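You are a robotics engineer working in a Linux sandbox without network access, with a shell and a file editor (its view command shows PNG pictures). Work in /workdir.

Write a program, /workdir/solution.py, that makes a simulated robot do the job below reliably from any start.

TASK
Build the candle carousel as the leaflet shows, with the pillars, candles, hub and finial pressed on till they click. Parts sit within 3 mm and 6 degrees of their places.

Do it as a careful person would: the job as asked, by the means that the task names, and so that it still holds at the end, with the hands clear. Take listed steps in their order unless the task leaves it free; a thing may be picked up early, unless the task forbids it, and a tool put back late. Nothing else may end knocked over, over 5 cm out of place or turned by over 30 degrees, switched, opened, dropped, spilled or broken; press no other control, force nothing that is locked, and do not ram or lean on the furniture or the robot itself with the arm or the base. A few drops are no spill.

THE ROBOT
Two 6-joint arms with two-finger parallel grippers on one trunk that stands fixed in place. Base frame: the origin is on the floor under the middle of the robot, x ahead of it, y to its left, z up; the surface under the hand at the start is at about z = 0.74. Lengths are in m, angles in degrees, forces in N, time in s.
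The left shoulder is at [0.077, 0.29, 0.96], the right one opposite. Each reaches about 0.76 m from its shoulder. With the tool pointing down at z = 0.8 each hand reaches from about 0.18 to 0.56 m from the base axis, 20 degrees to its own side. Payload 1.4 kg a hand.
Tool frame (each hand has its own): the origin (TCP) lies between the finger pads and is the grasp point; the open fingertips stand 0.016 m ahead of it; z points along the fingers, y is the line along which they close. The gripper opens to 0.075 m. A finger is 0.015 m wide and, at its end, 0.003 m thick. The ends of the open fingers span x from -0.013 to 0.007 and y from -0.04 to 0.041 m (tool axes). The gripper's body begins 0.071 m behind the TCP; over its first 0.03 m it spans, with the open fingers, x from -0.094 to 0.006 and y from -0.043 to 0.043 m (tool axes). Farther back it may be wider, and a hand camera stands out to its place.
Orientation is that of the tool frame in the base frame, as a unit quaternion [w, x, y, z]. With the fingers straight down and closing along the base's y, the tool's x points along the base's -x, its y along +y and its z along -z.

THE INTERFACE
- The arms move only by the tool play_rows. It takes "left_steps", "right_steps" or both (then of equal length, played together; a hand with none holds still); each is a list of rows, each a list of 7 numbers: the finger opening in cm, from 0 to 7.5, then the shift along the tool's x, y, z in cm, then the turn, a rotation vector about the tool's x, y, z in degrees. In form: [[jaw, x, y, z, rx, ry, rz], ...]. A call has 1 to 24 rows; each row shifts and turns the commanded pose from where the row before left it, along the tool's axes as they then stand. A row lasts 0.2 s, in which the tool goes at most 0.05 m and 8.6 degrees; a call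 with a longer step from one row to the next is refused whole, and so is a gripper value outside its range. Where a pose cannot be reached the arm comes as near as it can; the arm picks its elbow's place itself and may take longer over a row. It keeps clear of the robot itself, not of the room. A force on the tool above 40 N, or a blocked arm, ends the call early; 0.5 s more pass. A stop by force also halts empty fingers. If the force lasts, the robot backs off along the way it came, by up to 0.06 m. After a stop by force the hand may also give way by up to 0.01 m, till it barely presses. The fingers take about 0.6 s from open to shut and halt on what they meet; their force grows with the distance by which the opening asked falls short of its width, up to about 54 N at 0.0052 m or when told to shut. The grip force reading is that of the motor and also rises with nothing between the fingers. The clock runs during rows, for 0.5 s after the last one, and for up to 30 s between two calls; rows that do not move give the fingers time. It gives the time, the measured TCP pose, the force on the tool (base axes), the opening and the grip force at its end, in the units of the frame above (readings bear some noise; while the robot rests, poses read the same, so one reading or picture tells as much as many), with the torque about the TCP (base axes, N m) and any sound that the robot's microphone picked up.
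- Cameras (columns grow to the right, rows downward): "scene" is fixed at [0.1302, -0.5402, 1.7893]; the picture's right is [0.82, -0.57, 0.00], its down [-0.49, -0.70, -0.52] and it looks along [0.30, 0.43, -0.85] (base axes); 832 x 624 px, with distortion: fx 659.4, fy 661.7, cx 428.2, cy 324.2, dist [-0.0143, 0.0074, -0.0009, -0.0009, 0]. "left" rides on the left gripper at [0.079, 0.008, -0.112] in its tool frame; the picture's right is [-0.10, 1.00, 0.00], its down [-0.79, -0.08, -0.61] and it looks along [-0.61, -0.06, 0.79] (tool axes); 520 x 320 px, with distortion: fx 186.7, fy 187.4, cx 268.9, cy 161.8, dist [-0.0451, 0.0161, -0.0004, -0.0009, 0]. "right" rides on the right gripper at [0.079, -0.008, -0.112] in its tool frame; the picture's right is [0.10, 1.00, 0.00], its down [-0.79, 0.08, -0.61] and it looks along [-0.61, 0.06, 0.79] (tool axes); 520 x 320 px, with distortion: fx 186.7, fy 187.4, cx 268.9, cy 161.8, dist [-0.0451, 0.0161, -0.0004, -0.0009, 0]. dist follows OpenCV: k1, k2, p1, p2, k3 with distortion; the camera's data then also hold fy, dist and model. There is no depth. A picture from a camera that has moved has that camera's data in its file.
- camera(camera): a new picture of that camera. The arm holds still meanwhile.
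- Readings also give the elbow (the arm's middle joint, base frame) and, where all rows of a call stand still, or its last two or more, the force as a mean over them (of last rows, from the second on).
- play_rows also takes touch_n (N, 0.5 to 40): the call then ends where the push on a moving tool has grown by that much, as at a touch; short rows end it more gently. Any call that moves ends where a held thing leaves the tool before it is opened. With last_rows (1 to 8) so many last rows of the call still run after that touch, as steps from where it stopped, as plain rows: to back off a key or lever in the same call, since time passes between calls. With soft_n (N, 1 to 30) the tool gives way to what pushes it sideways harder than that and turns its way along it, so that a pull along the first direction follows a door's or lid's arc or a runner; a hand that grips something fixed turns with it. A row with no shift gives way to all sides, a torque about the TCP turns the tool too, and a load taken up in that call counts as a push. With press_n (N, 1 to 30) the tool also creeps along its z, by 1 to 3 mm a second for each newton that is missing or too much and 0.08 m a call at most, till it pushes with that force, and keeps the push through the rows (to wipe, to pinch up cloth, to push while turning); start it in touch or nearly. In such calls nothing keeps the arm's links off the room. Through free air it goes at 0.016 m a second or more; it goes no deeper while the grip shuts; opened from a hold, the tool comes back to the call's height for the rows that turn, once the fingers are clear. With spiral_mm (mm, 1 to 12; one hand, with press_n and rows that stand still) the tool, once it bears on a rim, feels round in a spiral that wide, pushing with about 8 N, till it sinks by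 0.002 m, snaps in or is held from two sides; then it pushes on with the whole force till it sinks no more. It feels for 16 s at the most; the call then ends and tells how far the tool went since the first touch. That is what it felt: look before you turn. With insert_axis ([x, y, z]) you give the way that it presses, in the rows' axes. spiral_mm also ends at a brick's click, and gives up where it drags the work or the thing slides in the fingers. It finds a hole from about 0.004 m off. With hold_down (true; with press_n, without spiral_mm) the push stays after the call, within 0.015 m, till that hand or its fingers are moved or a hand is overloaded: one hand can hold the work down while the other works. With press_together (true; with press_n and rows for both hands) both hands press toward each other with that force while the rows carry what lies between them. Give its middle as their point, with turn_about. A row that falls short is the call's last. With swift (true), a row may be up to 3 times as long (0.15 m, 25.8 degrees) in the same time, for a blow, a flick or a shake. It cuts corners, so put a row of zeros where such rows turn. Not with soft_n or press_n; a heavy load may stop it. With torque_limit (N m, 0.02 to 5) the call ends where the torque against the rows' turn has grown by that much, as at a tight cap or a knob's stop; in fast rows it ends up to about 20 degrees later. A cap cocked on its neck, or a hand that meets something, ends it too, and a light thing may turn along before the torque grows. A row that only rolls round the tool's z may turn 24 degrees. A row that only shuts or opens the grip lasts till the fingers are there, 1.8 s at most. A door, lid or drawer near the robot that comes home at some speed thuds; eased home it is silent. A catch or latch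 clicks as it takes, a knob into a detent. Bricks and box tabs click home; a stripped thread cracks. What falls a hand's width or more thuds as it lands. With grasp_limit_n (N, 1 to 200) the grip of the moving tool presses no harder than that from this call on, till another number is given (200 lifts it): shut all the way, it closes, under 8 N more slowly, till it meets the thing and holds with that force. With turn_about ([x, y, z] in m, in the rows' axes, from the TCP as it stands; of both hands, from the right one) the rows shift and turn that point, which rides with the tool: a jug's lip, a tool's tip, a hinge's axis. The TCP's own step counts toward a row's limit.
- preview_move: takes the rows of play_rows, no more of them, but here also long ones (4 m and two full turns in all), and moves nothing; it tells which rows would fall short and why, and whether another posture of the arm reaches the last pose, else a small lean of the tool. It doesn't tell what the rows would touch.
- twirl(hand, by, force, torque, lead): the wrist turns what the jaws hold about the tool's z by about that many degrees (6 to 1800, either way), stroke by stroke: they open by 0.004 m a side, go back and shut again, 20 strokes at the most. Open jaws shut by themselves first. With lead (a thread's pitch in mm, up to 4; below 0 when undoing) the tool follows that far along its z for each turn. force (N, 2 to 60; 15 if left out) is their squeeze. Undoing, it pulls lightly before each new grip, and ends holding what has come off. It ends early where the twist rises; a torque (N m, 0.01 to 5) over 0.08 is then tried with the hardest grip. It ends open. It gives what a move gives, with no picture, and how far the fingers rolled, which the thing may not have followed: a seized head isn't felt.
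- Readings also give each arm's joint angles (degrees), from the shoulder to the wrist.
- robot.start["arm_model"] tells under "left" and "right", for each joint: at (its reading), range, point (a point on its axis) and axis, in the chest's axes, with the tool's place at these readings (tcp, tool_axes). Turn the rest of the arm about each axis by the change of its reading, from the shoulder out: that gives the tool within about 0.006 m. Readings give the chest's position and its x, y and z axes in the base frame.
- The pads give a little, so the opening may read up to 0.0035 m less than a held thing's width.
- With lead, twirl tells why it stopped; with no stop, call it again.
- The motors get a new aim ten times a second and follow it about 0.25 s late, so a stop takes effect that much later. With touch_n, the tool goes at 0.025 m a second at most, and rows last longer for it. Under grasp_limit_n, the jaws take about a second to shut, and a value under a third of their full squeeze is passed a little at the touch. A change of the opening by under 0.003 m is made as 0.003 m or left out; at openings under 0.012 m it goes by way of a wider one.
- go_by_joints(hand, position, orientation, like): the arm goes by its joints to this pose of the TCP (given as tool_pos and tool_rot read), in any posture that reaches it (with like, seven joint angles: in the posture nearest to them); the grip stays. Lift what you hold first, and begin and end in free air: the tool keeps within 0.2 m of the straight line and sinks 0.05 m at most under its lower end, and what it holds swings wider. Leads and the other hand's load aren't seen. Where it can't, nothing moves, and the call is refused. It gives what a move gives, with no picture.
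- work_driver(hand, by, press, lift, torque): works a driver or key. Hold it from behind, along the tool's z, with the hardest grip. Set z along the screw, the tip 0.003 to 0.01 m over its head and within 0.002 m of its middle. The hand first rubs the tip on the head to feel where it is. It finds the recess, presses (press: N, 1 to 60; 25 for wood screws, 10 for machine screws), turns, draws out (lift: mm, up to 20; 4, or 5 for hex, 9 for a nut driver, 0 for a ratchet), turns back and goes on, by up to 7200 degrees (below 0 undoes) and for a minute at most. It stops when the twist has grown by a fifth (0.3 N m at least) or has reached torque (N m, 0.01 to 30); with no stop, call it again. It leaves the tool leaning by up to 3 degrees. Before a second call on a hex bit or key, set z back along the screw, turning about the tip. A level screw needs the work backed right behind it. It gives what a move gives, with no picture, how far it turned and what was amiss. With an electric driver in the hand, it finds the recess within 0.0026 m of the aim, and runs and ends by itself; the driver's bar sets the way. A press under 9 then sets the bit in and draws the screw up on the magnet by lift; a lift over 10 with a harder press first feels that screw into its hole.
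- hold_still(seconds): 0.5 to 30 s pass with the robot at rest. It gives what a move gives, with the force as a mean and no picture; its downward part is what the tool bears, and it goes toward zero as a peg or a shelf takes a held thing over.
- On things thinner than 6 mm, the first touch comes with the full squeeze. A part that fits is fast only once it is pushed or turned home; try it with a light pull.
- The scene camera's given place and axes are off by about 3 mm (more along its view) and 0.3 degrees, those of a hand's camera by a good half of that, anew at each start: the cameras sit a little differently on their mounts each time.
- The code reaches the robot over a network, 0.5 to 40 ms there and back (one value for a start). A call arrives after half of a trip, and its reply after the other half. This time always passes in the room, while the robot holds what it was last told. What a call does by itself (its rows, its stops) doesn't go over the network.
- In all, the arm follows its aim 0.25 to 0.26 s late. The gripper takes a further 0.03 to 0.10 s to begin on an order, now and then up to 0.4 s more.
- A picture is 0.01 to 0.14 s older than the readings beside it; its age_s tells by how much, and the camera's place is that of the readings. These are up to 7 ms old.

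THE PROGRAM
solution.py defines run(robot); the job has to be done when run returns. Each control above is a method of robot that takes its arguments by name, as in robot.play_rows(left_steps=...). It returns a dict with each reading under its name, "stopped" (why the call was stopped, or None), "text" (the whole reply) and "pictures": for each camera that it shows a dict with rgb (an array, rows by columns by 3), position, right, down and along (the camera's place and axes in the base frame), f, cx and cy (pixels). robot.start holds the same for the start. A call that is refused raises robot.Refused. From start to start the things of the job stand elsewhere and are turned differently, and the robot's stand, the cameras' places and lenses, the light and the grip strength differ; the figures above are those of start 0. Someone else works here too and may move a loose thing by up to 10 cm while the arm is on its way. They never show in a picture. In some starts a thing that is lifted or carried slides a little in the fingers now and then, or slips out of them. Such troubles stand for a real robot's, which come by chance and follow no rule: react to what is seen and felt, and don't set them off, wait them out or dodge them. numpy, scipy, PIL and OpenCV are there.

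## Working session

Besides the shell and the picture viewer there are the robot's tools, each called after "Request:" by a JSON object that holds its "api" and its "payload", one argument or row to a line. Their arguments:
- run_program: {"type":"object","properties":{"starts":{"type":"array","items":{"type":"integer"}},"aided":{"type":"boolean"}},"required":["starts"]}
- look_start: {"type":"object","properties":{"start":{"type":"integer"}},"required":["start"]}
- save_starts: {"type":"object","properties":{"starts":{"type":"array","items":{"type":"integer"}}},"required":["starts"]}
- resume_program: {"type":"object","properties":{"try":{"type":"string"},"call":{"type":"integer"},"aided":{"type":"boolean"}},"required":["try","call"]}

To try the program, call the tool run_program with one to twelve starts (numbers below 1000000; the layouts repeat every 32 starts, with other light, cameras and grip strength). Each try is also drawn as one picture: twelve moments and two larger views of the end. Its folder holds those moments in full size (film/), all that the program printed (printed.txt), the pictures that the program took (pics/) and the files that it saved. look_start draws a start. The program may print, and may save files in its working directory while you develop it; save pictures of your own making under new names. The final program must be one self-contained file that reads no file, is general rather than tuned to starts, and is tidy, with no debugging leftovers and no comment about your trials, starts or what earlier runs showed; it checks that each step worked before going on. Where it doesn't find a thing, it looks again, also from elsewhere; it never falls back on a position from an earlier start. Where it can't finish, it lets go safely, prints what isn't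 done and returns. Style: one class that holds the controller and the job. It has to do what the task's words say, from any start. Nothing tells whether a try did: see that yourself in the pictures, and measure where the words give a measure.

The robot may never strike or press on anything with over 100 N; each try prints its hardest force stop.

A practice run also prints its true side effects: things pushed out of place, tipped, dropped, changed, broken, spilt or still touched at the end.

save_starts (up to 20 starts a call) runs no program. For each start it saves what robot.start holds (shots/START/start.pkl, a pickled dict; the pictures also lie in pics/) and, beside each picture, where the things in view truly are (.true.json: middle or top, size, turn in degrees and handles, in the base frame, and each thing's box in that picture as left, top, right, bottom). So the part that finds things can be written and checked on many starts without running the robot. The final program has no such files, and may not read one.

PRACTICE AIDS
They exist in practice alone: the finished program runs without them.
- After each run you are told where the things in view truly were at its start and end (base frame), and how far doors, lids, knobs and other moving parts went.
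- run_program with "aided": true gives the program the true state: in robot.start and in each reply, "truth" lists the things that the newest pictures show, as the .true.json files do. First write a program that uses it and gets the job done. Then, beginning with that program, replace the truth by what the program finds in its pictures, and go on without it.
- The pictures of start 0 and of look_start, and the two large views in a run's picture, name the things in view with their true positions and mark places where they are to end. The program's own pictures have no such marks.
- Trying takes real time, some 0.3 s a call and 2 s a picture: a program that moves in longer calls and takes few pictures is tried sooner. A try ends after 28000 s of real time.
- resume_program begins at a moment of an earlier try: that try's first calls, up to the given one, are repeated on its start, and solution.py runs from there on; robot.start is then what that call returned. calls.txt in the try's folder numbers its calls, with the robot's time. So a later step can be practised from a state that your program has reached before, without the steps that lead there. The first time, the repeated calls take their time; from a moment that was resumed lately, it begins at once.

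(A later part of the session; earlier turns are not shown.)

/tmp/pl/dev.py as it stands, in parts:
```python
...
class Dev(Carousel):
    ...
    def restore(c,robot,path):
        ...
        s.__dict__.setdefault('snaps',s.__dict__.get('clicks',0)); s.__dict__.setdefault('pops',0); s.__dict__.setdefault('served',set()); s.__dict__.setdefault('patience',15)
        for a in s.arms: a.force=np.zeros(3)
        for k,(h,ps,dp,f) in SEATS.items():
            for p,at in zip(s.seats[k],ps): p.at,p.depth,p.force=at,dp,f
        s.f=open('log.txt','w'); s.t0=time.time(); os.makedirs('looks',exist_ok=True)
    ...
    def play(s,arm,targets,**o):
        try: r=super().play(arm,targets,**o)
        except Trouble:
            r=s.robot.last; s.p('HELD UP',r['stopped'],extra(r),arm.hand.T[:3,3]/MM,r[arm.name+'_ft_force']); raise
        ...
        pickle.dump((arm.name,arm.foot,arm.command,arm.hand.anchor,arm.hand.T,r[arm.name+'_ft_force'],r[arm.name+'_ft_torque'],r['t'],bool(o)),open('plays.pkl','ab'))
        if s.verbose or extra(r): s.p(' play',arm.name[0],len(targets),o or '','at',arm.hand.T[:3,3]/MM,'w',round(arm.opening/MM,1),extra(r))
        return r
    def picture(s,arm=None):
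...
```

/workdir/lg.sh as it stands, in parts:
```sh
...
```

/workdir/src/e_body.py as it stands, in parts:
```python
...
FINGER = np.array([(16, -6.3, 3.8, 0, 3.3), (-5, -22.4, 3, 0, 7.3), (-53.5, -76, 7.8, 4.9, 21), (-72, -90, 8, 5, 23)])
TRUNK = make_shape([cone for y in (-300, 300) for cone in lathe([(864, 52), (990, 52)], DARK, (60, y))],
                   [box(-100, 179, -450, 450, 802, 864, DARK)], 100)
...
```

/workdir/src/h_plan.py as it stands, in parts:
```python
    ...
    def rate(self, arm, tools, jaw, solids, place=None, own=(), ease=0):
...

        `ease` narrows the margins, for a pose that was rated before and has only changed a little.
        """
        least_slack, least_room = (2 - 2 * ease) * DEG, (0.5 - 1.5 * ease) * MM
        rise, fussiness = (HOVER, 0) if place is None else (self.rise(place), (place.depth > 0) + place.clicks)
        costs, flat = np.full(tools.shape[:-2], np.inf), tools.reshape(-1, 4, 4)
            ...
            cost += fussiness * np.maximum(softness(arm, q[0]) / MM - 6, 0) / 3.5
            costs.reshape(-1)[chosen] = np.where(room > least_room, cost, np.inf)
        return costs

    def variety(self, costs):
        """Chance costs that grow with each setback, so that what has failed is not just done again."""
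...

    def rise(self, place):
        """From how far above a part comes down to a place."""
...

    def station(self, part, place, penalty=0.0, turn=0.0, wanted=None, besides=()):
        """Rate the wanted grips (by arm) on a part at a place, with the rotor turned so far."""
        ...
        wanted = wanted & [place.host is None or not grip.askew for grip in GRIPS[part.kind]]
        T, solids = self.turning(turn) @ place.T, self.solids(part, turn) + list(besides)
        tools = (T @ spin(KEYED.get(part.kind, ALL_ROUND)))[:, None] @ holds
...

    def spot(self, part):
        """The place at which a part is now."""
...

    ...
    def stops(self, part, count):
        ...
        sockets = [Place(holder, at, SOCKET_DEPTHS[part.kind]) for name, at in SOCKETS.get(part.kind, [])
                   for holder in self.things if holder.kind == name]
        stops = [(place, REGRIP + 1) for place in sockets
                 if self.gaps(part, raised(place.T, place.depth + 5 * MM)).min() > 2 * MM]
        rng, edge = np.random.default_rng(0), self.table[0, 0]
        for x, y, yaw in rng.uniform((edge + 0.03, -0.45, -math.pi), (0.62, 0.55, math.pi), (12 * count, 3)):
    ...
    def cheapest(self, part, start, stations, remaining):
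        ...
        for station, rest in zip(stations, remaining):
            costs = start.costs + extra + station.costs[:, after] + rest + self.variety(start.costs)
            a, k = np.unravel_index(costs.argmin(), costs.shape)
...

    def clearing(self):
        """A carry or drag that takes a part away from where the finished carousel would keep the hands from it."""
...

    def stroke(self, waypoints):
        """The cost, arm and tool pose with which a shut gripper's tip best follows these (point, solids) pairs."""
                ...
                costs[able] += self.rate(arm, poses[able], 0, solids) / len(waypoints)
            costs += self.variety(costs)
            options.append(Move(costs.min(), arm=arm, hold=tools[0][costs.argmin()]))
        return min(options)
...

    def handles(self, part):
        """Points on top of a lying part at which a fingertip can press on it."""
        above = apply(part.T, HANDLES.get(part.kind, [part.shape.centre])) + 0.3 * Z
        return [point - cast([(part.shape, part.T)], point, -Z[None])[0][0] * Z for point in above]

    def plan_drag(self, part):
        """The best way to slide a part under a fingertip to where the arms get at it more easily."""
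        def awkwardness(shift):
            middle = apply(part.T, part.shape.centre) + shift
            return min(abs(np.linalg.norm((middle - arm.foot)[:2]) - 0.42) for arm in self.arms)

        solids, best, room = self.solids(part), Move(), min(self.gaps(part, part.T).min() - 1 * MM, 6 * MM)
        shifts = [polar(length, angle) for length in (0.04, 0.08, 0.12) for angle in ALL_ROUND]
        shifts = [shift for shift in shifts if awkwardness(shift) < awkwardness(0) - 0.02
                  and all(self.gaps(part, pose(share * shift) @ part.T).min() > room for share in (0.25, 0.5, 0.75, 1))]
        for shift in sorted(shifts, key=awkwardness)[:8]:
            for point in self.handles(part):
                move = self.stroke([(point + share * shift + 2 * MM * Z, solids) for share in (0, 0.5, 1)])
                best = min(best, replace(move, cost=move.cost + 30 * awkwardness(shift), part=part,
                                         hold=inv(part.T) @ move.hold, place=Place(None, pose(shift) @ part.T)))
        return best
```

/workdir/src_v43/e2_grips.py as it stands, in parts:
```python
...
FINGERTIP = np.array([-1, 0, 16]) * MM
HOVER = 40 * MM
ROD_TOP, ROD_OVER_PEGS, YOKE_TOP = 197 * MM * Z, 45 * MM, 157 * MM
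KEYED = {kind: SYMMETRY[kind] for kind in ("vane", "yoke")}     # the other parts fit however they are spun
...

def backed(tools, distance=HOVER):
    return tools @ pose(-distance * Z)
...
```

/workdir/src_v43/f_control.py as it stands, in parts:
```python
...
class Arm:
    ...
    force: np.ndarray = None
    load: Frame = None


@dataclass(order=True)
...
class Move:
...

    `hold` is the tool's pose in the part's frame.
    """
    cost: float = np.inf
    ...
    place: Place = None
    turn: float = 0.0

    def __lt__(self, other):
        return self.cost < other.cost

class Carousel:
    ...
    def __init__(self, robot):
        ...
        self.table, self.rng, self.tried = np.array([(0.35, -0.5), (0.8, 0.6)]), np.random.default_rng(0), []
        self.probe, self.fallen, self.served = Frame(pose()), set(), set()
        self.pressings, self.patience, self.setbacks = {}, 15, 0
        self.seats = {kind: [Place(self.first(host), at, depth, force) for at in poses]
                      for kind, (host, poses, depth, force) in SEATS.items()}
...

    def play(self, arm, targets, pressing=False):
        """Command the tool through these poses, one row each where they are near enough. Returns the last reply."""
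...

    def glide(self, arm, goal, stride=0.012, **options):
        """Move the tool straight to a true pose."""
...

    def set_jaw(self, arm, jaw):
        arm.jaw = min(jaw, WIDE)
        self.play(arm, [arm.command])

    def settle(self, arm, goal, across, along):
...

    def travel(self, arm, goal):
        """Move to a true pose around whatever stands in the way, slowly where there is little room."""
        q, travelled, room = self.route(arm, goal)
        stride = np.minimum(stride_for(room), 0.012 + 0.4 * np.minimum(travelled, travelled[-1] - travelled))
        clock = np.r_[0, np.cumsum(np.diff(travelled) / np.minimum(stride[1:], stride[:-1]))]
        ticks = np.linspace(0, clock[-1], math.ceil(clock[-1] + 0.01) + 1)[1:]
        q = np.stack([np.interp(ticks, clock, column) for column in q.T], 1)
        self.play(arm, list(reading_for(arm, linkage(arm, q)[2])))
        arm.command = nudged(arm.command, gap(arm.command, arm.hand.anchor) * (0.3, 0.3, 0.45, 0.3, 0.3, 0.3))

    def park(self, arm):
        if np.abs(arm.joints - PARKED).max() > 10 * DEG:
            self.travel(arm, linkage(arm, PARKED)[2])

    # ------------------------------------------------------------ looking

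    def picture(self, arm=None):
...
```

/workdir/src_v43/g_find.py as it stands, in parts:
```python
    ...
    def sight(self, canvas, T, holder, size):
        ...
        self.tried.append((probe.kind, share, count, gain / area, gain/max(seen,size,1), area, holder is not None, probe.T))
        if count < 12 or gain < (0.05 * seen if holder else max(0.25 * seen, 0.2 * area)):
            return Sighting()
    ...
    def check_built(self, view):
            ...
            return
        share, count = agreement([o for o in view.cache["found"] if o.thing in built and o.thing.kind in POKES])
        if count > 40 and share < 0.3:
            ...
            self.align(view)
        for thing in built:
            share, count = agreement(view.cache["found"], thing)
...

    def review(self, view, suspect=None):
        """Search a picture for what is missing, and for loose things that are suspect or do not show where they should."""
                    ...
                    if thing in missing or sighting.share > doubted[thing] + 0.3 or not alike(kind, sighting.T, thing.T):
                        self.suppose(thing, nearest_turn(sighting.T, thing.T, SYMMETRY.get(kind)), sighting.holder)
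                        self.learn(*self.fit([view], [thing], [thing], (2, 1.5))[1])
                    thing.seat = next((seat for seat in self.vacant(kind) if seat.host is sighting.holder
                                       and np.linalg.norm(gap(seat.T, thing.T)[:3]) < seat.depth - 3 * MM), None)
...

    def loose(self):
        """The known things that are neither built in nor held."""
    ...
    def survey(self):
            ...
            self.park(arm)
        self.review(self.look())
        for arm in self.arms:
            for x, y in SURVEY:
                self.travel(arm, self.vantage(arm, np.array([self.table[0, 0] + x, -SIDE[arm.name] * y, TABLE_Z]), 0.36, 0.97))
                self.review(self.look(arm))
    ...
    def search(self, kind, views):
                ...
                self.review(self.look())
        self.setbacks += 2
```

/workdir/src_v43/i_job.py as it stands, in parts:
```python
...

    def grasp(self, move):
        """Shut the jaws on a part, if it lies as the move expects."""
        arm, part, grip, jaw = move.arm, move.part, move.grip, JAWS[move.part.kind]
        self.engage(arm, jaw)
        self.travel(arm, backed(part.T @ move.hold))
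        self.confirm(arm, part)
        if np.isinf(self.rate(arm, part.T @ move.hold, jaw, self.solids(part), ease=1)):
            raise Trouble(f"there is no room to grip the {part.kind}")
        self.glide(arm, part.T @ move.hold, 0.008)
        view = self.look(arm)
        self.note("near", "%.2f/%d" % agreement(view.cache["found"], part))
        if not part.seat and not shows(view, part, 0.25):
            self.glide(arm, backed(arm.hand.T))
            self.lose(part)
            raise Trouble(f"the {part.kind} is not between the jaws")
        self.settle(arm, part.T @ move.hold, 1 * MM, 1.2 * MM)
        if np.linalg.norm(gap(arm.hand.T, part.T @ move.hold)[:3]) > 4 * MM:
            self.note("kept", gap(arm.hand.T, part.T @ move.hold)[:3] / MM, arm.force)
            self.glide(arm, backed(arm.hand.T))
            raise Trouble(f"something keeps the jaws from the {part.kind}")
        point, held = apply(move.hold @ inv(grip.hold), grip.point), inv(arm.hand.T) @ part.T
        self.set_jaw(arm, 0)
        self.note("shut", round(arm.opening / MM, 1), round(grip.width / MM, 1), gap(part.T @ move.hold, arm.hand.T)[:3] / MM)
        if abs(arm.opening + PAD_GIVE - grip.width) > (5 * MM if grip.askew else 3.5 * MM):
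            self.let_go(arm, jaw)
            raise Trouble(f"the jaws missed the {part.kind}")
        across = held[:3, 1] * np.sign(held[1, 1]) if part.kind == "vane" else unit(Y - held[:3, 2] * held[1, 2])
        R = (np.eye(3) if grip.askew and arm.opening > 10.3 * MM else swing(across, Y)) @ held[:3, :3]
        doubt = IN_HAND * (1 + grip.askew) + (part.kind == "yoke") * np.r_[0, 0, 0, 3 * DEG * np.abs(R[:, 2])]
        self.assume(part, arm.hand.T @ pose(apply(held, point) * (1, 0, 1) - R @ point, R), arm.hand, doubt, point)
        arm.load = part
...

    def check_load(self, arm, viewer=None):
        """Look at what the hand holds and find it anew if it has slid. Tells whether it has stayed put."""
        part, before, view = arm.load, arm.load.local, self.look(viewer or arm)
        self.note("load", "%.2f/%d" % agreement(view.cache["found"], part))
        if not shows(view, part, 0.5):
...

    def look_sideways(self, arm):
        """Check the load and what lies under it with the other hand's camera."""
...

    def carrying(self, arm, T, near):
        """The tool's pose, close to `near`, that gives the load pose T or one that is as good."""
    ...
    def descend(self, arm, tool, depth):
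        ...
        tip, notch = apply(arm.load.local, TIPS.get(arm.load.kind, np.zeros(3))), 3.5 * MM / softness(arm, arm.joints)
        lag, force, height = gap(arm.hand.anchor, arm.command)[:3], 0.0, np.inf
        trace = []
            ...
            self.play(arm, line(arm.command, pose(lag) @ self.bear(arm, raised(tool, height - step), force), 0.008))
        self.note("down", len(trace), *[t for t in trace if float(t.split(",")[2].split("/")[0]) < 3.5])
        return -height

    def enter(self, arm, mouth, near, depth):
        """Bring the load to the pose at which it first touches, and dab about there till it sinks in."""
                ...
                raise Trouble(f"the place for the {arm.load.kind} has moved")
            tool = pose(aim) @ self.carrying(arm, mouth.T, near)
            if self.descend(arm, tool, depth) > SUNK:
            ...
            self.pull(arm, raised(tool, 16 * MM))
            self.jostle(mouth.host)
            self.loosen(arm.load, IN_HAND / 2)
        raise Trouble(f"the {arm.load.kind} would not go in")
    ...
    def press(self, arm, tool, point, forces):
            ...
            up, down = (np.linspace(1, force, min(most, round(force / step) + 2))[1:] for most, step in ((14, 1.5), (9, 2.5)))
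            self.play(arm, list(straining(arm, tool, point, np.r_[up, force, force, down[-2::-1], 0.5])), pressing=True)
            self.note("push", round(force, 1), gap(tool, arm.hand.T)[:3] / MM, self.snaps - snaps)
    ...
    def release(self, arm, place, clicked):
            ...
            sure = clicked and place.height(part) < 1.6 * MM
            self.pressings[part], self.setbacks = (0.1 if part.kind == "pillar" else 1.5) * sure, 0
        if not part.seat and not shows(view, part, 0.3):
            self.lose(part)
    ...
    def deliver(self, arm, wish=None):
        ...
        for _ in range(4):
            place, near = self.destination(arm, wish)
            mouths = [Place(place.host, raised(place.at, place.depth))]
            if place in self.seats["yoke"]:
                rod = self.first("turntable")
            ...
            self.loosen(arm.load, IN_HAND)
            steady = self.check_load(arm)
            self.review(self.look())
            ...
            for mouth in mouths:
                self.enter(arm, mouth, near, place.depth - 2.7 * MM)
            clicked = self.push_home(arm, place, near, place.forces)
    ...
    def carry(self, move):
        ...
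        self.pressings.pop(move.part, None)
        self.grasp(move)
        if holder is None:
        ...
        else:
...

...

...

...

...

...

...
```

```bash
cd /workdir && export OMP_NUM_THREADS=1 && grep -n "def shows" -A6 src/*.py | cut -d- -f3-; python3 - <<'E'
def edit(p,*pairs):
    s=open(p).read()
    for old,new in pairs:
        if isinstance(old,tuple):
            i=s.index(old[0]); j=s.index(old[1],i) if old[1] else len(s); s=s[:i]+new+s[j:]
        else:
            assert s.count(old)==1,(p,old,s.count(old)); s=s.replace(old,new)
    open(p,'w').write(s)
open('ed.py','w').write('''def edit(p,*pairs):
    p='/workdir/src/'+p; s=open(p).read()
    for old,new in pairs:
        if isinstance(old,tuple):
            i=s.index(old[0]); j=s.index(old[1],i) if old[1] else len(s); s=s[:i]+new+s[j:]
        else:
            assert s.count(old)==1,(p,old,s.count(old)); s=s.replace(old,new)
    open(p,'w').write(s)
''')
from ed import edit
edit('e_body.py',(('TRUNK = make_shape','FAR = '),'''TRUNK = make_shape([cone for y in (-300, 300) for cone in lathe([(858, 50), (990, 50)], DARK, (60, y))],
                   [box(-100, 173, -444, 444, 804, 858, DARK)], 100)
'''))
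edit('f_control.py',
('''    load: Frame = None
''','''    load: Frame = None
    wish: Place = None          # where the load is to go
'''),
('''        self.probe, self.fallen, self.served = Frame(pose()), set(), set()
        self.pressings, self.patience, self.setbacks = {}, 15, 0
''','''        self.probe, self.fallen, self.restless, self.served, self.homes = Frame(pose()), set(), set(), set(), set()
        self.pressings, self.patience, self.setbacks, self.attempt, self.failures = {}, 15, 0, pose(), []
'''),
(('    def play(self','    def glide('),'''    def play(self, arm, targets, firm=False, **options):
        """Command the tool through these poses, one row each where they are near enough.

        A stop is a trouble unless the move is meant to be firm.
        """
        targets = [T for start, end in zip([arm.command, *targets], targets) for T in line(start, end, 0.048)]
        for first in range(0, len(targets), 24):
            rows, command = [], arm.command
            for T in targets[first:first + 24]:
                step = inv(command) @ T
                row = np.r_[100 * arm.jaw, 100 * step[:3, 3], rotvec(step[:3, :3]) / DEG].round(2)
                command = command @ pose(row[1:4] / 100, rot(row[4:] * DEG))
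                rows.append(row.tolist())
            try:
                reply = self.robot.play_rows(**{arm.name + "_steps": rows}, **options)
            except self.robot.Refused as refusal:
                raise Trouble(f"a move was refused: {refusal}") from refusal
            self.read(reply)
            heard = "".join(reply["text"].split("heard:")[1:])
            self.snaps += heard.count("snap") + heard.count("click")
            self.pops += heard.count("pop")
            held_up = reply["stopped"] or "out of reach" in reply["text"]
            arm.command = arm.hand.anchor if held_up else command
            if arm.load and arm.opening < EMPTY:
                raise Trouble(f"the {arm.load.kind} slipped out")
            if reply["stopped"] and not firm:
                raise Trouble(f"the {arm.name} arm was stopped")
            if held_up:
                return False
        return True

'''),
('''        A stop is a trouble unless the move is meant to be firm.
''','''        Tells whether the arm could follow; a stop by force is a trouble unless the move is meant to be firm.
'''),
('''    def set_jaw(self, arm, jaw):
        arm.jaw = min(jaw, WIDE)
        self.play(arm, [arm.command])
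''','''    def set_jaw(self, arm, jaw, **options):
        arm.jaw = min(jaw, WIDE)
        self.play(arm, [arm.command], firm=True, **options)
'''),
(('    def travel(self','    def park('),'''    def travel(self, arm, goal):
        """Move to a true pose around whatever stands in the way, slowly where there is little room."""
        for _ in range(3):
            q, travelled, room = self.route(arm, goal)
            stride = np.minimum(stride_for(room), 0.012 + 0.4 * np.minimum(travelled, travelled[-1] - travelled))
            clock = np.r_[0, np.cumsum(np.diff(travelled) / np.minimum(stride[1:], stride[:-1]))]
            ticks = np.linspace(0, clock[-1], math.ceil(clock[-1] + 0.01) + 1)[1:]
            q = np.stack([np.interp(ticks, clock, column) for column in q.T], 1)
            if self.play(arm, list(reading_for(arm, linkage(arm, q)[2]))):
                arm.command = nudged(arm.command, gap(arm.command, arm.hand.anchor) * (0.3, 0.3, 0.45, 0.3, 0.3, 0.3))
                return
            if np.linalg.norm(gap(arm.hand.T, goal) * (1, 1, 1, 0.1, 0.1, 0.1)) < 15 * MM:
                return
        raise Trouble(f"the {arm.name} arm falls short")

'''))
edit('h_plan.py',
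('''        least_slack, least_room = (2 - 2 * ease) * DEG, (0.5 - 1.5 * ease) * MM
''','''        ease += min(self.setbacks, 4) / 6
        least_slack, least_room = max(2 - 2 * ease, -0.5) * DEG, (0.5 - 1.5 * ease) * MM
'''),
('''        `ease` narrows the margins, for a pose that was rated before and has only changed a little.
''','''        Setbacks narrow the margins, and so does `ease`, for a pose that was rated before and has only changed a little.
'''),
('''            costs.reshape(-1)[chosen] = np.where''','''            for failure in self.failures:
                apart = (both[0] - failure)[:, :3]
                cost += 3 * ((np.linalg.norm(apart[..., 3], axis=1) < 15 * MM) & (np.linalg.norm(apart, axis=(1, 2)) < 0.35))
            costs.reshape(-1)[chosen] = np.where'''),
(('    def variety(','    def rise('),''),
('wanted=None, besides=()):','wanted=None, solids=None):'),
('T, solids = self.turning(turn) @ place.T, self.solids(part, turn) + list(besides)','T, solids = self.turning(turn) @ place.T, solids or self.solids(part, turn)'),
('''    def spot(self, part):''','''    def grip_cost(self, part, T, solids):
        """The cost of the best grip on a part in this pose among these solids."""
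        return (self.station(part, Place(None, T), solids=solids).costs + grip_table(part.kind)[0]).min()

    def spot(self, part):'''),
('''                   for holder in self.things if holder.kind == name]
        stops = [(place, REGRIP + 1) for place in sockets
''','''                   for holder in self.things if holder.kind == name
                   if part.kind != "pillar" or (part.kind, at[0, 3]) in self.homes]
        stops = [(place, REGRIP + 1) for place in sockets
'''),
(' + rest + self.variety(start.costs)',' + rest'),
('''            costs += self.variety(costs)
''',''),
(('    def clearing(self)','    def stroke('),'''    def clearing(self, last_chance):
        """A carry or drag that takes a part away from where the finished carousel would keep the hands from it."""
        base = self.first("base")
        fixtures = [(TRUNK, pose())] + [(thing.shape, thing.T) for thing in self.things if thing.kind not in SEATS]
        later = fixtures + [(OUTLINE, base.T)]
        for part in self.loose():
            if (part.kind in ("vane", "finial") and np.linalg.norm(part.T[:3, 3] - base.T[:3, 3]) < 0.3
                    and self.grip_cost(part, part.T, later) >= min(self.grip_cost(part, part.T, fixtures) + 2, np.inf)):
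                stops = [self.station(part, *stop, solids=self.solids(part) + later) for stop in self.stops(part, 60)]
                move = self.cheapest(part, self.station(part, self.spot(part)), stops,
                                     [stop.penalty + (stop.costs + grip_table(part.kind)[0]).min() for stop in stops])
                if not move.part and (last_chance or part.kind == "vane"):
                    move = self.plan_drag(part, later)
                if move.part:
                    return move
        return None

'''),
(('    def handles(self',None),'''    def handles(self, part):
        """Points on top of a lying part at which a fingertip can press on it."""
        above = apply(part.T, HANDLES.get(part.kind, [part.shape.centre])) + 0.3 * Z
        return [point - cast([(part.shape, part.T)], point, -Z[None])[0][0] * Z for point in above]

    def plan_drag(self, part, bystanders, needed=True):
        """The best way to slide a part under a fingertip to where it can be gripped among the bystanders.

        Failing that it is brought nearer to an arm. Unless a drag is needed, the fingertip may just hold it still.
        """
        def remoteness(T):
            return min(abs(np.linalg.norm((apply(T, part.shape.centre) - arm.foot)[:2]) - 0.42) for arm in self.arms)

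        def overhang(T):
            points = apply(T, part.shape.edge_points)[:, :2]
            return max(0.02 - (points - self.table[0]).min(), 0.02 - (self.table[1] - points).min(), 0)

        solids, options, room = self.solids(part), [], min(self.gaps(part, part.T).min() - 1 * MM, 6 * MM)
        for length, angle in [(0, 0)] * (not needed) + [(length, a) for length in (0.03, 0.06, 0.1) for a in ALL_ROUND]:
            T, steps = pose(polar(length, angle)) @ part.T, np.linspace(0, length, 5)[1:]
            if (overhang(T) <= overhang(part.T)
                    and all(self.gaps(part, pose(polar(step, angle)) @ part.T).min() > room for step in steps)):
                cost = min(self.grip_cost(part, T, bystanders), 8) + 10 * length + 10 * remoteness(T) + 50 * overhang(T)
                cost += 30 * max(0.02 - self.gaps(part, T).min(), 0) + 6 * rolling(part, angle)
                if not needed or cost < 8 or remoteness(T) < remoteness(part.T) - 0.02:
                    options.append((cost, polar(length, angle)))
        best = Move()
        for cost, shift in sorted(options, key=lambda option: option[0]):
            for k, point in enumerate(self.handles(part) if cost < best.cost - 0.5 else ()):
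                move = self.stroke([(point + share * shift + 2 * MM * Z, solids) for share in (0, 0.5, 1)])
                best = min(best, replace(move, cost=move.cost + cost, part=part, handle=k,
                                         place=Place(None, pose(shift) @ part.T)))
        return best
'''))
edit('f_control.py',('''    `hold` is the tool's pose in the part's frame.
''','''    `hold` is the tool's pose: for a carry in the part's frame, for a fingertip on one of its handles in the room.
'''),('''    turn: float = 0.0

    def __lt__''','''    turn: float = 0.0
    handle: int = 0

    def __lt__'''))
edit('e2_grips.py',('''def backed(''','''def rolling(part, heading):
    """How much a lying part would roll rather than slide if it were dragged that way."""
    return 0 if part.kind in HANDLES else np.linalg.norm(np.cross(part.T[:3, 2], polar(1, heading))) ** 2


def backed('''))
edit('g_find.py',
('''        if count < 12 or gain <''','''        middle = apply(probe.T, probe.shape.centre)[:2]
        if (middle < self.table[0] - 20 * MM).any() or middle[1] > self.table[1, 1] + 20 * MM:
            return Sighting()
        if count < 12 or gain <'''),
(('        share, count = agreement([o for o in view.cache["found"] if o.thing in built','        for thing in built:'),
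'''        share, count = agreement(view.cache["found"], *(thing for thing in built if thing.kind in POKES))
        if count > 15 and share < 0.35:
            self.jostle(self.first("turntable"))
            self.find_spin(view, self.first("turntable"), math.pi, 0.3 * count + 5)
            self.align(view)
'''),
('''                        self.suppose(thing, nearest_turn(sighting.T, thing.T, SYMMETRY.get(kind)), sighting.holder)
                        self.learn(*self.fit([view], [thing], [thing], (2, 1.5))[1])
''','''                        self.resettle(view, thing, sighting)
'''),
('''    def review(self''','''    def resettle(self, view, thing, sighting):
        """Take a thing, with what is built onto it, to be where it has been sighted."""
        if not alike(thing.kind, sighting.T, thing.T):
            self.restless.add(thing)
        self.suppose(thing, nearest_turn(sighting.T, thing.T, SYMMETRY.get(thing.kind)), sighting.holder)
        self.homes.add((thing.kind, round(thing.anchor[0, 3], 2)))
        self.learn(*self.fit([view], [thing], [thing], (2, 1.5))[1])
        for part in self.built() if thing.kind == "base" else ():
            self.pin(part, part.seat)

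    def review(self'''),
('''    def loose(self):''','''    def creeping(self):
        """Bring the estimate up to date with the fixed camera. Returns the vanes that keep moving by themselves."""
        self.review(self.look())
        if any(thing.kind == "vane" for thing in self.restless):
            self.restless.clear()
            self.read(self.robot.hold_still(seconds=6))
            self.review(self.look())
        vanes, self.restless = [part for part in self.loose() if part.kind == "vane" and part in self.restless], set()
        return vanes

    def loose(self):'''))
edit('h_plan.py',('(part.kind, at[0, 3]) in self.homes','(part.kind, round(at[0, 3], 2)) in self.homes'),
('>= min(self.grip_cost(part, part.T, fixtures) + 2, np.inf)','>= self.grip_cost(part, part.T, fixtures) + 2'))
edit('i_job.py',
(('    def grasp(self','        across = held'),'''    def grasp(self, move):
        """Shut the jaws on a part, if it lies as the move expects: gently at first, and hard once it is off its support."""
        arm, part, grip, jaw = move.arm, move.part, move.grip, JAWS[move.part.kind]
        self.attempt = part.T @ move.hold
        self.engage(arm, jaw)
        self.travel(arm, backed(part.T @ move.hold))
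        self.confirm(arm, part)
        if np.isinf(self.rate(arm, part.T @ move.hold, jaw, self.solids(part), ease=1)):
            raise Trouble(f"there is no room to grip the {part.kind}")
        self.glide(arm, part.T @ move.hold, 0.008)
        view = self.look(arm)
        self.note("near", "%.2f/%d" % agreement(view.cache["found"], part))
        self.settle(arm, part.T @ move.hold, 1 * MM, 1.2 * MM)
        if np.linalg.norm(gap(arm.hand.T, part.T @ move.hold)[:3]) > 4 * MM:
            self.note("kept", gap(arm.hand.T, part.T @ move.hold)[:3] / MM, arm.force)
            self.glide(arm, backed(arm.hand.T))
            raise Trouble(f"something keeps the jaws from the {part.kind}")
        point, held = apply(move.hold @ inv(grip.hold), grip.point), inv(arm.hand.T) @ part.T
        if grip.becomes or grip.askew:
            self.set_jaw(arm, 0, grasp_limit_n=GENTLE)
            self.note("gentle", round(arm.opening / MM, 1))
            self.play(arm, [raised(arm.command, 8 * MM)], firm=True)
        self.set_jaw(arm, 0, grasp_limit_n=200)
        self.note("shut", round(arm.opening / MM, 1), round(grip.width / MM, 1), gap(part.T @ move.hold, arm.hand.T)[:3] / MM)
        if abs(arm.opening + PAD_GIVE - grip.width) > (5 * MM if grip.askew else 3.5 * MM):
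            self.let_go(arm, jaw)
            if not part.seat:
                self.lose(part)
            raise Trouble(f"the jaws missed the {part.kind}")
'''),
('''    def check_load(self, arm, viewer=None):
        """Look at what the hand holds and find it anew if it has slid. Tells whether it has stayed put."""
        part, before, view = arm.load, arm.load.local, self.look(viewer or arm)
''','''    def check_load(self, arm, view):
        """Find what the hand holds anew if a picture shows that it has slid. Tells whether it has stayed put."""
        part, before = arm.load, arm.load.local
        self.check_built(self.align(view))
'''),
(('    def look_sideways(','    def carrying('),''),
(('        lag, force, height = gap','        self.note("down"'),'''        lag, centring, sinking, force, height = gap(arm.hand.anchor, arm.command)[:3], np.zeros(3), 0.0, 0.0, np.inf
        trace = []
        for count in range(28):
            miss = apply(arm.hand.T, tip) - apply(tool, tip)
            sank, height, aside = height - miss[2], miss[2], miss * (1, 1, 0)
            stuck, astray = sank < 0.6 * MM, aside - within(aside, 1.2 * MM)
            trace.append("%.1f,%.1f,%.1f/%.1f" % (*(miss / MM), force))
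            if height < -depth or stuck and (force > 2.7 or height < min(2 * MM - depth, -SUNK)):
                break
            if height > 3.5 * MM and count > 13:
                self.note("way", *trace)
                raise Trouble(f"something is in the way of the {arm.load.kind}")
            step = 3.5 * MM if 3 * MM - depth < height < -4 * MM or height > 9 * MM else 2 * MM
            if height > 2.5 * MM:
                waiting = np.linalg.norm(aside) > 1.2 * MM and height < 6 * MM and count < 10
                centring = within(centring - 0.7 * aside, 10 * MM)
                sinking = min(sinking + (stuck and not waiting) * 1.5 * MM, 9 * MM)
                step = 0 if waiting else step - min(np.linalg.norm(aside) / 2, 1 * MM)
            else:
                centring = within(centring - 0.6 * astray, 10 * MM)
                force = force + notch if stuck else force / 2 if sank > 1.2 * MM else force
            goal = pose(lag + centring - sinking * Z) @ self.bear(arm, raised(tool, height - step), force)
            if not self.play(arm, line(arm.command, goal, 0.008)):
                raise Trouble(f"the {arm.name} arm falls short")
'''),
(('    def enter(self','            tool = pose(aim)'),'''    def enter(self, arm, mouth, near, depth, dabs):
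        """Bring the load to the pose at which it first touches, and dab about there till it sinks in."""
        expected, host = mouth.T, mouth.host
        for count, aim in enumerate(SEARCH[:dabs]):
            self.glide(arm, self.carrying(arm, raised(mouth.T, 13 * MM), near), 0.006)
            if count % 3 == 1:
                self.review(self.look())
            view = self.picture(arm)
            if count and host in self.rotor() and arm.load.kind in POKES:
                self.find_spin(view, self.first("turntable"), math.pi / len(SYMMETRY[host.kind]), 5)
            self.check_load(arm, view)
            if not self.stays(mouth, expected, 12 * MM):
                raise Trouble(f"the place for the {arm.load.kind} has moved")
'''),
('            self.jostle(mouth.host)\n            self.loosen(arm.load','            self.jostle(host)\n            self.loosen(arm.load'),
('0.5])), pressing=True)','0.5])), firm=True)'),
('''            self.pressings[part], self.setbacks = (0.1 if part.kind == "pillar" else 1.5) * sure, 0
''','''            self.pressings[part], self.setbacks, self.failures = (0.1 if part.kind == "pillar" else 1.5) * sure, 0, []
'''),
('''            place, near = self.destination(arm, wish)
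''','''            place, near = self.destination(arm, wish)
            self.attempt = near
'''),
('steady = self.check_load(arm)','steady = self.check_load(arm, self.picture(arm))'),
('self.enter(arm, mouth, near, place.depth - 2.7 * MM)','self.enter(arm, mouth, near, place.depth - 2.7 * MM, 12 if place in self.seats[arm.load.kind] else 6)'),
('''        self.grasp(move)
        if holder is None:
            self.glide(arm, raised(arm.hand.T, HOVER), 0.008)
            self.check_load(arm)
''','''        self.grasp(move)
        arm.wish = move.place
        if holder is None:
            self.glide(arm, raised(arm.hand.T, HOVER), 0.008)
            self.check_load(arm, self.picture(arm))
'''),
('''        offset = move.hold[:3, 3] - self.poke_point(move.part, -lead)
''','''        offset, self.attempt = move.hold[:3, 3] - self.poke_point(move.part, -lead), move.hold
'''),
(('    def drag(self','    # ------------------------------------------------------------ the job'),'''    def drag(self, move):
        """Slide a part to a better place, or just hold it still, under a fingertip."""
        arm, part, self.attempt = move.arm, move.part, move.hold
        self.note("DRAG", part.kind, arm.name, "cost %.1f" % move.cost, part.T[:3, 3] / MM, (move.place.T - part.T)[:3, 3] / MM, move.handle, move.hold[:3, 2].round(2))
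        shift, handle = move.place.T[:3, 3] - part.T[:3, 3], self.handles(part)[move.handle]
        self.engage(arm, 0)
        self.travel(arm, raised(move.hold, HOVER))
        self.review(self.look(arm))
        drift, before = self.handles(part)[move.handle] - handle, part.T
        start = raised(pose(drift) @ move.hold, -2 * MM)
        if (part not in self.things or np.linalg.norm(drift) > 35 * MM
                or np.isinf(self.rate(arm, raised(start, 2 * MM), 0, self.solids(part), ease=1))):
            raise Trouble(f"the {part.kind} lies otherwise than expected")
        self.glide(arm, raised(start, 8 * MM), 0.008)
        self.settle(arm, raised(start, 8 * MM), 2 * MM, 4 * MM)
        tools = [start] * 4 + line(start, pose(shift) @ start, 0.008) + [pose(shift) @ start] * 5
        forces = np.minimum(np.minimum(np.arange(len(tools)) + 1, np.arange(len(tools))[::-1]), 3.5)
        self.play(arm, line(arm.command, straining(arm, start, apply(start, FINGERTIP), 0), 0.008)
                  + [straining(arm, tool, apply(tool, FINGERTIP), force) for tool, force in zip(tools, forces)])
        self.note("dragged", gap(pose(shift) @ start, arm.hand.T)[:3] / MM, drift / MM)
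        self.play(arm, line(arm.command, reading_for(arm, raised(arm.hand.T, HOVER)), 0.006))
        self.suppose(part, pose(shift) @ before)
        self.restless.add(part)
        self.review(self.look(arm))
        self.note("DRAGGED", part in self.things, gap(pose(shift) @ before, part.T)[:3] / MM, gap(before, part.T)[3:] / DEG)
        if shift.any() and alike(part.kind, before, part.T):
            raise Trouble(f"the {part.kind} did not slide")

'''),
('''        self.engage(move.arm, 0)
        self.travel(move.arm, backed(move.hold))
''','''        self.attempt = move.hold
        self.engage(move.arm, 0)
        self.travel(move.arm, backed(move.hold))
'''),
('and self.clearing() or','and self.clearing(kind == "yoke") or'),
('''            move = self.plan_drag(part)
        if move.part is None:
            self.lose(part)
''','''            move = self.plan_drag(part, self.solids(part))
        if move.part is None:
            self.lose(part)
            self.search(kind, 1)
'''),
('''                self.glide(arm, raised(arm.hand.T, HOVER), 0.008, pressing=True)
                self.check_load(arm)
                self.deliver(arm)
''','''                wish, arm.wish = arm.wish, None
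                self.glide(arm, raised(arm.hand.T, HOVER), 0.008, firm=True)
                self.check_load(arm, self.picture(arm))
                self.deliver(arm, wish)
'''),
('''                self.review(self.look())
                part, kind = self.amiss(), self.next_kind()
                if part or kind:
''','''                calming = min([Move()] + [self.plan_drag(vane, self.solids(vane), False) for vane in self.creeping()])
                part, kind = self.amiss(), self.next_kind()
                if calming.part:
                    self.drag(calming)
                elif part or kind:
'''),
('''                self.setbacks += 1
                print(''','''                self.setbacks += 1
                self.failures.append(self.attempt)
                print('''))
edit('e2_grips.py',('HOVER = 40 * MM\n','HOVER, GENTLE = 40 * MM, 10\n'))
edit('g_find.py',('''        self.setbacks += 2''','''        self.setbacks += views // 5'''))
E
python3 - <<'E'
import re
p='/workdir/dev.py'; s=open(p).read()
s=s.replace('''        try: r=super().play(arm,targets,**o)
''','''        try: ok=super().play(arm,targets,**o); r=s.robot.last
''').replace("""round(arm.opening/MM,1),extra(r))
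        return r""","""round(arm.opening/MM,1),extra(r)[:200])
        return ok""")
s=s.replace("        for a in s.arms: a.force=np.zeros(3)\n","        for a in s.arms: a.force=np.zeros(3)\n        for k,v in dict(restless=set(),homes=set(),attempt=pose(),failures=[]).items(): s.__dict__.setdefault(k,v)\n")
open(p,'w').write(s)
p='/workdir/t_plan.py'; s=open(p).read()
s=s.replace('''    for _ in range(4):
        m=s.clearing()
        if not m: break
        out.append("CLEAR-%s%.0f"%(m.part.kind,m.cost)+"d"*(m.grip is None)); s.assume(m.part,m.place.T,m.place.host,FIRM)
    for kind in SEATS:
        o=[]
''','''    for kind in SEATS:
        o=[]
        for _ in range(4*(kind in("turntable","pillar","yoke"))):
            m=s.clearing(kind=='yoke')
            if not m: break
            out.append("CLEAR-%s%.0f"%(m.part.kind,m.cost)+"d"*(m.grip is None)); s.assume(m.part,m.place.T,m.place.host,FIRM)
''').replace("d=s.plan_drag(p)","d=s.plan_drag(p,s.solids(p))")
open(p,'w').write(s)
E
python3 build.py && cat mock.py | head -50; cat t_mock.py
```

```text
src/d_fit.py:133:def shows(view, thing, least):
    """Whether a picture bears a thing's pose out, as far as it can tell."""
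    share, count = agreement(view.cache["found"], thing)
    return share >= least or count < 12


def best_turn(view, found, degrees):
"""kinematic stand-in for the robot: catches crashes before a real run. Pictures are blank."""
import pickle,sys,os,copy; sys.path.insert(0,'/workdir')
from job import *
from types import SimpleNamespace as NS
class Mock:
    class Refused(Exception): pass
    def __init__(s,n=0):
        s.start=pickle.load(open(f'/workdir/shots/{n}/start.pkl','rb')); s.r={k:v for k,v in s.start.items() if k!='pictures'}
        s.cmd={h:tool_pose(s.start,h) for h in HANDS}; s.arm={h:NS(name=h,foot=np.add(s.start['chest position'],s.start['arm_model'][h]['point'][0])) for h in HANDS}
        s.r['text']=''; s.calls=0
    def play_rows(s,left_steps=None,right_steps=None,**o):
        s.calls+=1
        for h,rows in(('left',left_steps),('right',right_steps)):
            if not rows: continue
            assert 1<=len(rows)<=24
            for r in rows:
                assert np.linalg.norm(r[1:4])<=5 and np.linalg.norm(r[4:])<=8.6 and 0<=r[0]<=7.5,r
                s.cmd[h]=s.cmd[h]@pose(np.array(r[1:4])/100,rot(np.array(r[4:])*DEG))
                q,room=joints_for(s.arm[h],s.cmd[h])
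                if room<-3*DEG: print('mock: out of range',h,q/DEG)
            s.r[h+'_tool_pos']=s.cmd[h][:3,3].tolist(); s.r[h+'_tool_rot']=np.roll(Rotation.from_matrix(s.cmd[h][:3,:3]).as_quat(),1).tolist()
            s.r[h+'_joint angles']=np.insert(q/DEG,2,0).tolist(); s.r[h+'_opening']=max(r[0]/100,.012); n=len(rows)
        s.r['t']+=.5+.2*n
        return dict(s.r)
    def hold_still(s,seconds): return dict(s.r)
    def camera(s,camera): return dict(pictures={camera:s.start['pictures'][camera]|dict(rgb=np.full_like(s.start['pictures'][camera]['rgb'],100))})
def resumed(ck):
    import dev; d=dev._U(open(ck,'rb')).load(); m=Mock(0)
    for a in d['arms']:
        m.cmd[a.name]=a.command; m.play_rows(**{a.name+'_steps':[[a.jaw*100,0,0,0,0,0,0]]})
    return m
if __name__=='__main__':
    import solution,time; os.makedirs('/tmp/mock',exist_ok=True); os.chdir('/tmp/mock'); t=time.time(); a=(sys.argv+['0'])[1]; m=Mock(int(a)) if a.isdigit() else resumed('/workdir/'+a); solution.run(m); print('mock ok',m.calls,m.r['t'],time.time()-t)
"""dry run of the job on a known world with blind looks"""
from t_plan import *
s,rng=world(int(sys.argv[1])); s.survey=lambda:None; s.review=lambda *v:None
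for a in s.arms: a.hand.error[:]=0; s.park(a)
import job
def align(v): v.cache['found']=[]; return v
s.align=align; s.checkpoint=lambda n:None; job.PAD_GIVE=0
r=s.robot.r; old=r.play_rows
def play(**k):
    o=old(**k)
    for a in s.arms:
        if a.jaw==0: o[a.name+'_opening']=r.w
    return o
r.play_rows=play; r.w=0; g=s.grasp
def grasp(m): r.w=m.grip.width; return g(m)
s.grasp=grasp; pr=s.press
def press(arm,tool,point,forces):
    pr(arm,tool,point,forces[:1]); ok=len(forces)>1; s.snaps+=ok; return ok
s.press=press; s.find_spin=s.pick=lambda *a:None
s.run(); print(sys.argv[1],r.calls,r.r["t"]); os.system("grep -B1 TROUB log.txt | cut -c1-150 | head -4")
```

```bash
cd /workdir && export OMP_NUM_THREADS=1 && (timeout 500 python3 t_mock.py 16 > /tmp/a.txt 2>&1 & timeout 500 python3 t_plan.py 9 8 22 24 > /tmp/b.txt 2>&1; wait); tail -12 /tmp/a.txt | cut -c1-200; cat /tmp/b.txt | cut -c1-420
```

```text
All parts are built in.
16 439 691.1000000000006
9 23s tur:R1 tre:R1,t60,R3,t60,R5 pil:L2,L1,R1 can:L1,R1,R1 yok:R5 hub:L1 van:L3,L3,L3~,L4~,t-45,L5~,L10>tab,L3~ fin:L10>tab,L3
8 23s tur:R1 tre:R1,R2,L1 pil:L1,R1,L1 can:R1,L1,R1 yok:R5 hub:L1 van:L2,L2~,L3~,t-60,L3,t45,L5,L4 fin:R12>tab,L3
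22 22s tur:R1 tre:L1,R1,t45,L2 pil:R1,L1,R1 can:L1,R1,R1 yok:R5 hub:L1 van:L1,L3~,R3~,L4,t-30,L6,DRAGl1/10,t-60,L3 fin:R4
24 48s tur:R1 tre:R1,R2,L1 pil:L2,R1,R1 can:R1,L1,R1 yok:DRAGr6/10,R5 hub:L2 van:L3~,t-30,L4,L10>tab,L3~,R11>tab,R3~,L15>tray,t-60,R5,L17>tab,L11>tab,t120,L5~ fin:L11>tab,L4
```

```bash
cd /workdir && sed -i "s/^MAXTROUBLE,MAXREAL,STOPAT=.*/MAXTROUBLE,MAXREAL,STOPAT=12,3300,('tree',)/" dev.py && grep -n "^MAXTROUBLE" dev.py && cmp sol_dev.py solution.py
```

```text
50:MAXTROUBLE,MAXREAL,STOPAT=12,3300,('tree',)
```

Request:
{"api": "run_program", "payload": {
  "starts": [16,9],
  "aided": true
}}

```text
start 16: the program ran to its end; ended at 100 s after 59 calls; force stops 0; side effects: none; picture: runs/045_start16/film.png
truly, at the start (base frame, m): carousel base middle [0.532, 0.021, 0.756], turned -85.0 degrees; turntable middle [0.427, -0.516, 0.83], turned -63.0 degrees; fir tree middle [0.311, -0.163, 0.771], turned -88.0 degrees; fir tree middle [0.354, 0.002, 0.771], turned 57.0 degrees; fir tree middle [0.317, -0.105, 0.771], turned 130.0 degrees; three-armed yoke middle [0.614, -0.341, 0.752], turned 21.0 degrees; vane middle [0.402, 0.351, 0.767], turned 9.0 degrees; vane middle [0.612, 0.457, 0.747], turned 54.0 degrees; vane middle [0.424, 0.203, 0.767], turned 9.0 degrees; vane middle [0.459, 0.504, 0.747], turned -21.0 degrees; vane middle [0.772, 0.301, 0.747], turned 94.0 degrees; vane middle [0.572, 0.225, 0.767], turned 9.0 degrees; pillar middle [0.473, -0.178, 0.825], turned -90.0 degrees; candle middle [0.418, -0.178, 0.783], turned -90.0 degrees; pillar middle [0.473, -0.23, 0.825], turned -90.0 degrees; candle middle [0.418, -0.23, 0.783], turned -90.0 degrees
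truly, at the end (base frame, m): carousel base middle [0.532, 0.021, 0.756], turned -85.0 degrees; turntable middle [0.531, 0.021, 0.844], turned 5.0 degrees; fir tree middle [0.354, 0.002, 0.771], turned 57.0 degrees; fir tree middle [0.317, -0.105, 0.771], turned 130.0 degrees; three-armed yoke middle [0.614, -0.341, 0.752], turned 21.0 degrees; vane middle [0.402, 0.351, 0.767], turned 9.0 degrees; vane middle [0.612, 0.457, 0.747], turned 54.0 degrees; vane middle [0.424, 0.203, 0.767], turned 9.0 degrees; vane middle [0.459, 0.504, 0.747], turned -21.0 degrees; vane middle [0.73, 0.445, 0.747], turned -55.0 degrees; vane middle [0.572, 0.225, 0.767], turned 9.0 degrees; pillar middle [0.473, -0.178, 0.825], turned -90.0 degrees; candle middle [0.418, -0.178, 0.783], turned -90.0 degrees; pillar middle [0.473, -0.23, 0.825], turned -90.0 degrees; candle middle [0.418, -0.23, 0.783], turned -90.0 degrees; pillar middle [0.473, -0.282, 0.825], turned -90.0 degrees
HALT ('STEP', 'tree')
real 69s robot 100s clicks 0

start 9: the program ran to its end; ended at 134 s after 70 calls; force stops 0; side effects: none; picture: runs/045_start9/film.png
truly, at the start (base frame, m): carousel base middle [0.514, 0.035, 0.756], turned -95.0 degrees; turntable middle [0.413, -0.467, 0.838], turned -63.0 degrees; fir tree middle [0.568, -0.164, 0.771], turned 24.0 degrees; fir tree middle [0.304, -0.32, 0.751], turned 176.0 degrees; fir tree middle [0.614, -0.175, 0.771], turned -170.0 degrees; three-armed yoke middle [0.629, -0.374, 0.752], turned -6.0 degrees; vane middle [0.451, 0.411, 0.767], turned -3.0 degrees; vane middle [0.448, 0.336, 0.767], turned -3.0 degrees; vane middle [0.351, 0.272, 0.747], turned 107.0 degrees; vane middle [0.648, 0.469, 0.747], turned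 14.0 degrees; vane middle [0.484, 0.543, 0.747], turned -63.0 degrees; vane middle [0.656, 0.245, 0.747], turned -159.0 degrees; pillar middle [0.457, -0.153, 0.825], turned -98.0 degrees; candle middle [0.403, -0.146, 0.783], turned -98.0 degrees; pillar middle [0.45, -0.205, 0.825], turned -98.0 degrees; candle middle [0.396, -0.198, 0.783], turned -98.0 degrees
truly, at the end (base frame, m): carousel base middle [0.514, 0.035, 0.756], turned -95.0 degrees; turntable middle [0.513, 0.035, 0.844], turned 0.0 degrees; fir tree middle [0.304, -0.32, 0.751], turned 176.0 degrees; three-armed yoke middle [0.629, -0.374, 0.752], turned -6.0 degrees; vane middle [0.451, 0.411, 0.767], turned -3.0 degrees; vane middle [0.448, 0.336, 0.767], turned -3.0 degrees; vane middle [0.357, 0.274, 0.747], turned 112.0 degrees; vane middle [0.8, 0.478, 0.747], turned 180.0 degrees; vane middle [0.484, 0.543, 0.747], turned -63.0 degrees; vane middle [0.581, 0.3, 0.747], turned -86.0 degrees; pillar middle [0.457, -0.153, 0.825], turned -98.0 degrees; candle middle [0.403, -0.146, 0.783], turned -98.0 degrees; pillar middle [0.45, -0.205, 0.825], turned -98.0 degrees; candle middle [0.396, -0.198, 0.783], turned -98.0 degrees; candle middle [0.389, -0.249, 0.783], turned -98.0 degrees; vane hub middle [0.321, 0.034, 0.761], turned -91.0 degrees
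HALT ('STEP', 'tree')
real 87s robot 134s clicks 0
```

```bash
cd /workdir && ./lg.sh 45.16 'STEP|SIGHT vane.*was|DRAG|dragged|MOVE|TROUBLE' 1 30 150; ./lg.sh 45.9 'STEP|SIGHT vane.*was|DRAG|dragged|MOVE|TROUBLE' 1 30 150
```

```text
27:[15] SIGHT vane 1.25 was 0.01 [852.2 279.1 751.6] False [65.9 21.2 -0.2]
34:[30] SIGHT vane 1.25 was 0.04 [897.9 330.7 752.9] False [45.6 51.6 1.3]
37:[34] SIGHT vane 1.20 was 0.26 [906.5 350.4 751.1] False [8.4 19.7 -2.1]
40:[42] SIGHT vane 1.10 was 0.10 [905. 382.2 754.1] False [-1.5 31.9 2.9]
46:[57] STEP turntable
49:[57] SIGHT vane 1.28 was 0.03 [890.2 455.2 752.2] False [-19.4 72.8 -1.9]
52:[57] SIGHT vane 1.29 was 0.11 [867.6 482.8 751.5] False [-22.6 27.6 -0.7]
53:[57] MOVE turntable right cost 1.3 from [435.8 -463.8 741. ] to base [539. 30.3 744.4] grip [0. 0. 165.] [0.6 0. -0.8] 
65:[81] SIGHT vane 1.28 was 0.03 [795.7 515. 752.1] False [-71.9 32.2 0.6]
76:[100] SIGHT vane 1.26 was 0.06 [708.7 491. 753.3] False [-86.9 -24. 0.9]
79:[100] STEP tree
31:[16] SIGHT vane 1.25 was 0.03 [674.1 317.3 752.2] False [-43.1 60.3 -0. ]
32:[16] SIGHT vane 1.11 was 0.03 [646.7 383.3 752.8] False [35.3 -65.1 0.8]
33:[16] SIGHT vane 1.05 was 0.13 [388.5 220.1 752.6] False [8.9 3.1 2.8]
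37:[23] SIGHT vane 1.26 was 0.11 [645. 334.6 751.9] False [-29.1 17.2 -0.2]
38:[23] SIGHT vane 1.16 was 0.13 [671.5 361.6 753.4] False [24.9 -21.7 0.6]
42:[32] SIGHT vane 1.00 was 0.07 [715.4 348.3 752.6] False [43.9 -13.3 -0.8]
46:[37] SIGHT vane 1.24 was 0.02 [578.3 345.3 766.7] False [-66.8 10.8 14.9]
47:[37] SIGHT vane 1.24 was 0.07 [739.5 346.5 753. ] False [26.1 -2. 0.5]
54:[60] STEP turntable
59:[60] SIGHT vane 1.28 was 0.00 [835.2 391. 752.2] False [95.7 44.4 -0.8]
64:[60] SIGHT vane 1.29 was 0.07 [855.4 423.1 752.6] False [20.3 32.1 0.5]
65:[60] DRAG vane left cost 6.6 [855.5 423.1 752.4] [-96.6 25.9 0. ] 1 [0.8 0. -0.6]
68:[76] SIGHT vane 1.27 was 0.09 [865.9 456.9 751.5] False [10.3 33.7 -0.5]
69:[83] dragged [-0.6 -4.5 -9.4] [4.7 9.1 -0.5]
73:[85] SIGHT vane 1.26 was 0.03 [865. 472.6 751.4] False [97.9 -10.9 0.3]
74:[85] DRAGGED True [95.6 -10.1 0.1] [-1.2 -0.6 6.6]
77:[85] STEP turntable
86:[85] MOVE turntable right cost 1.2 from [421.8 -474.6 739.5] to base [525.2 27.8 744.4] grip [0. 0. 165.] [0.6 0. -0.8] 
111:[134] STEP tree
```

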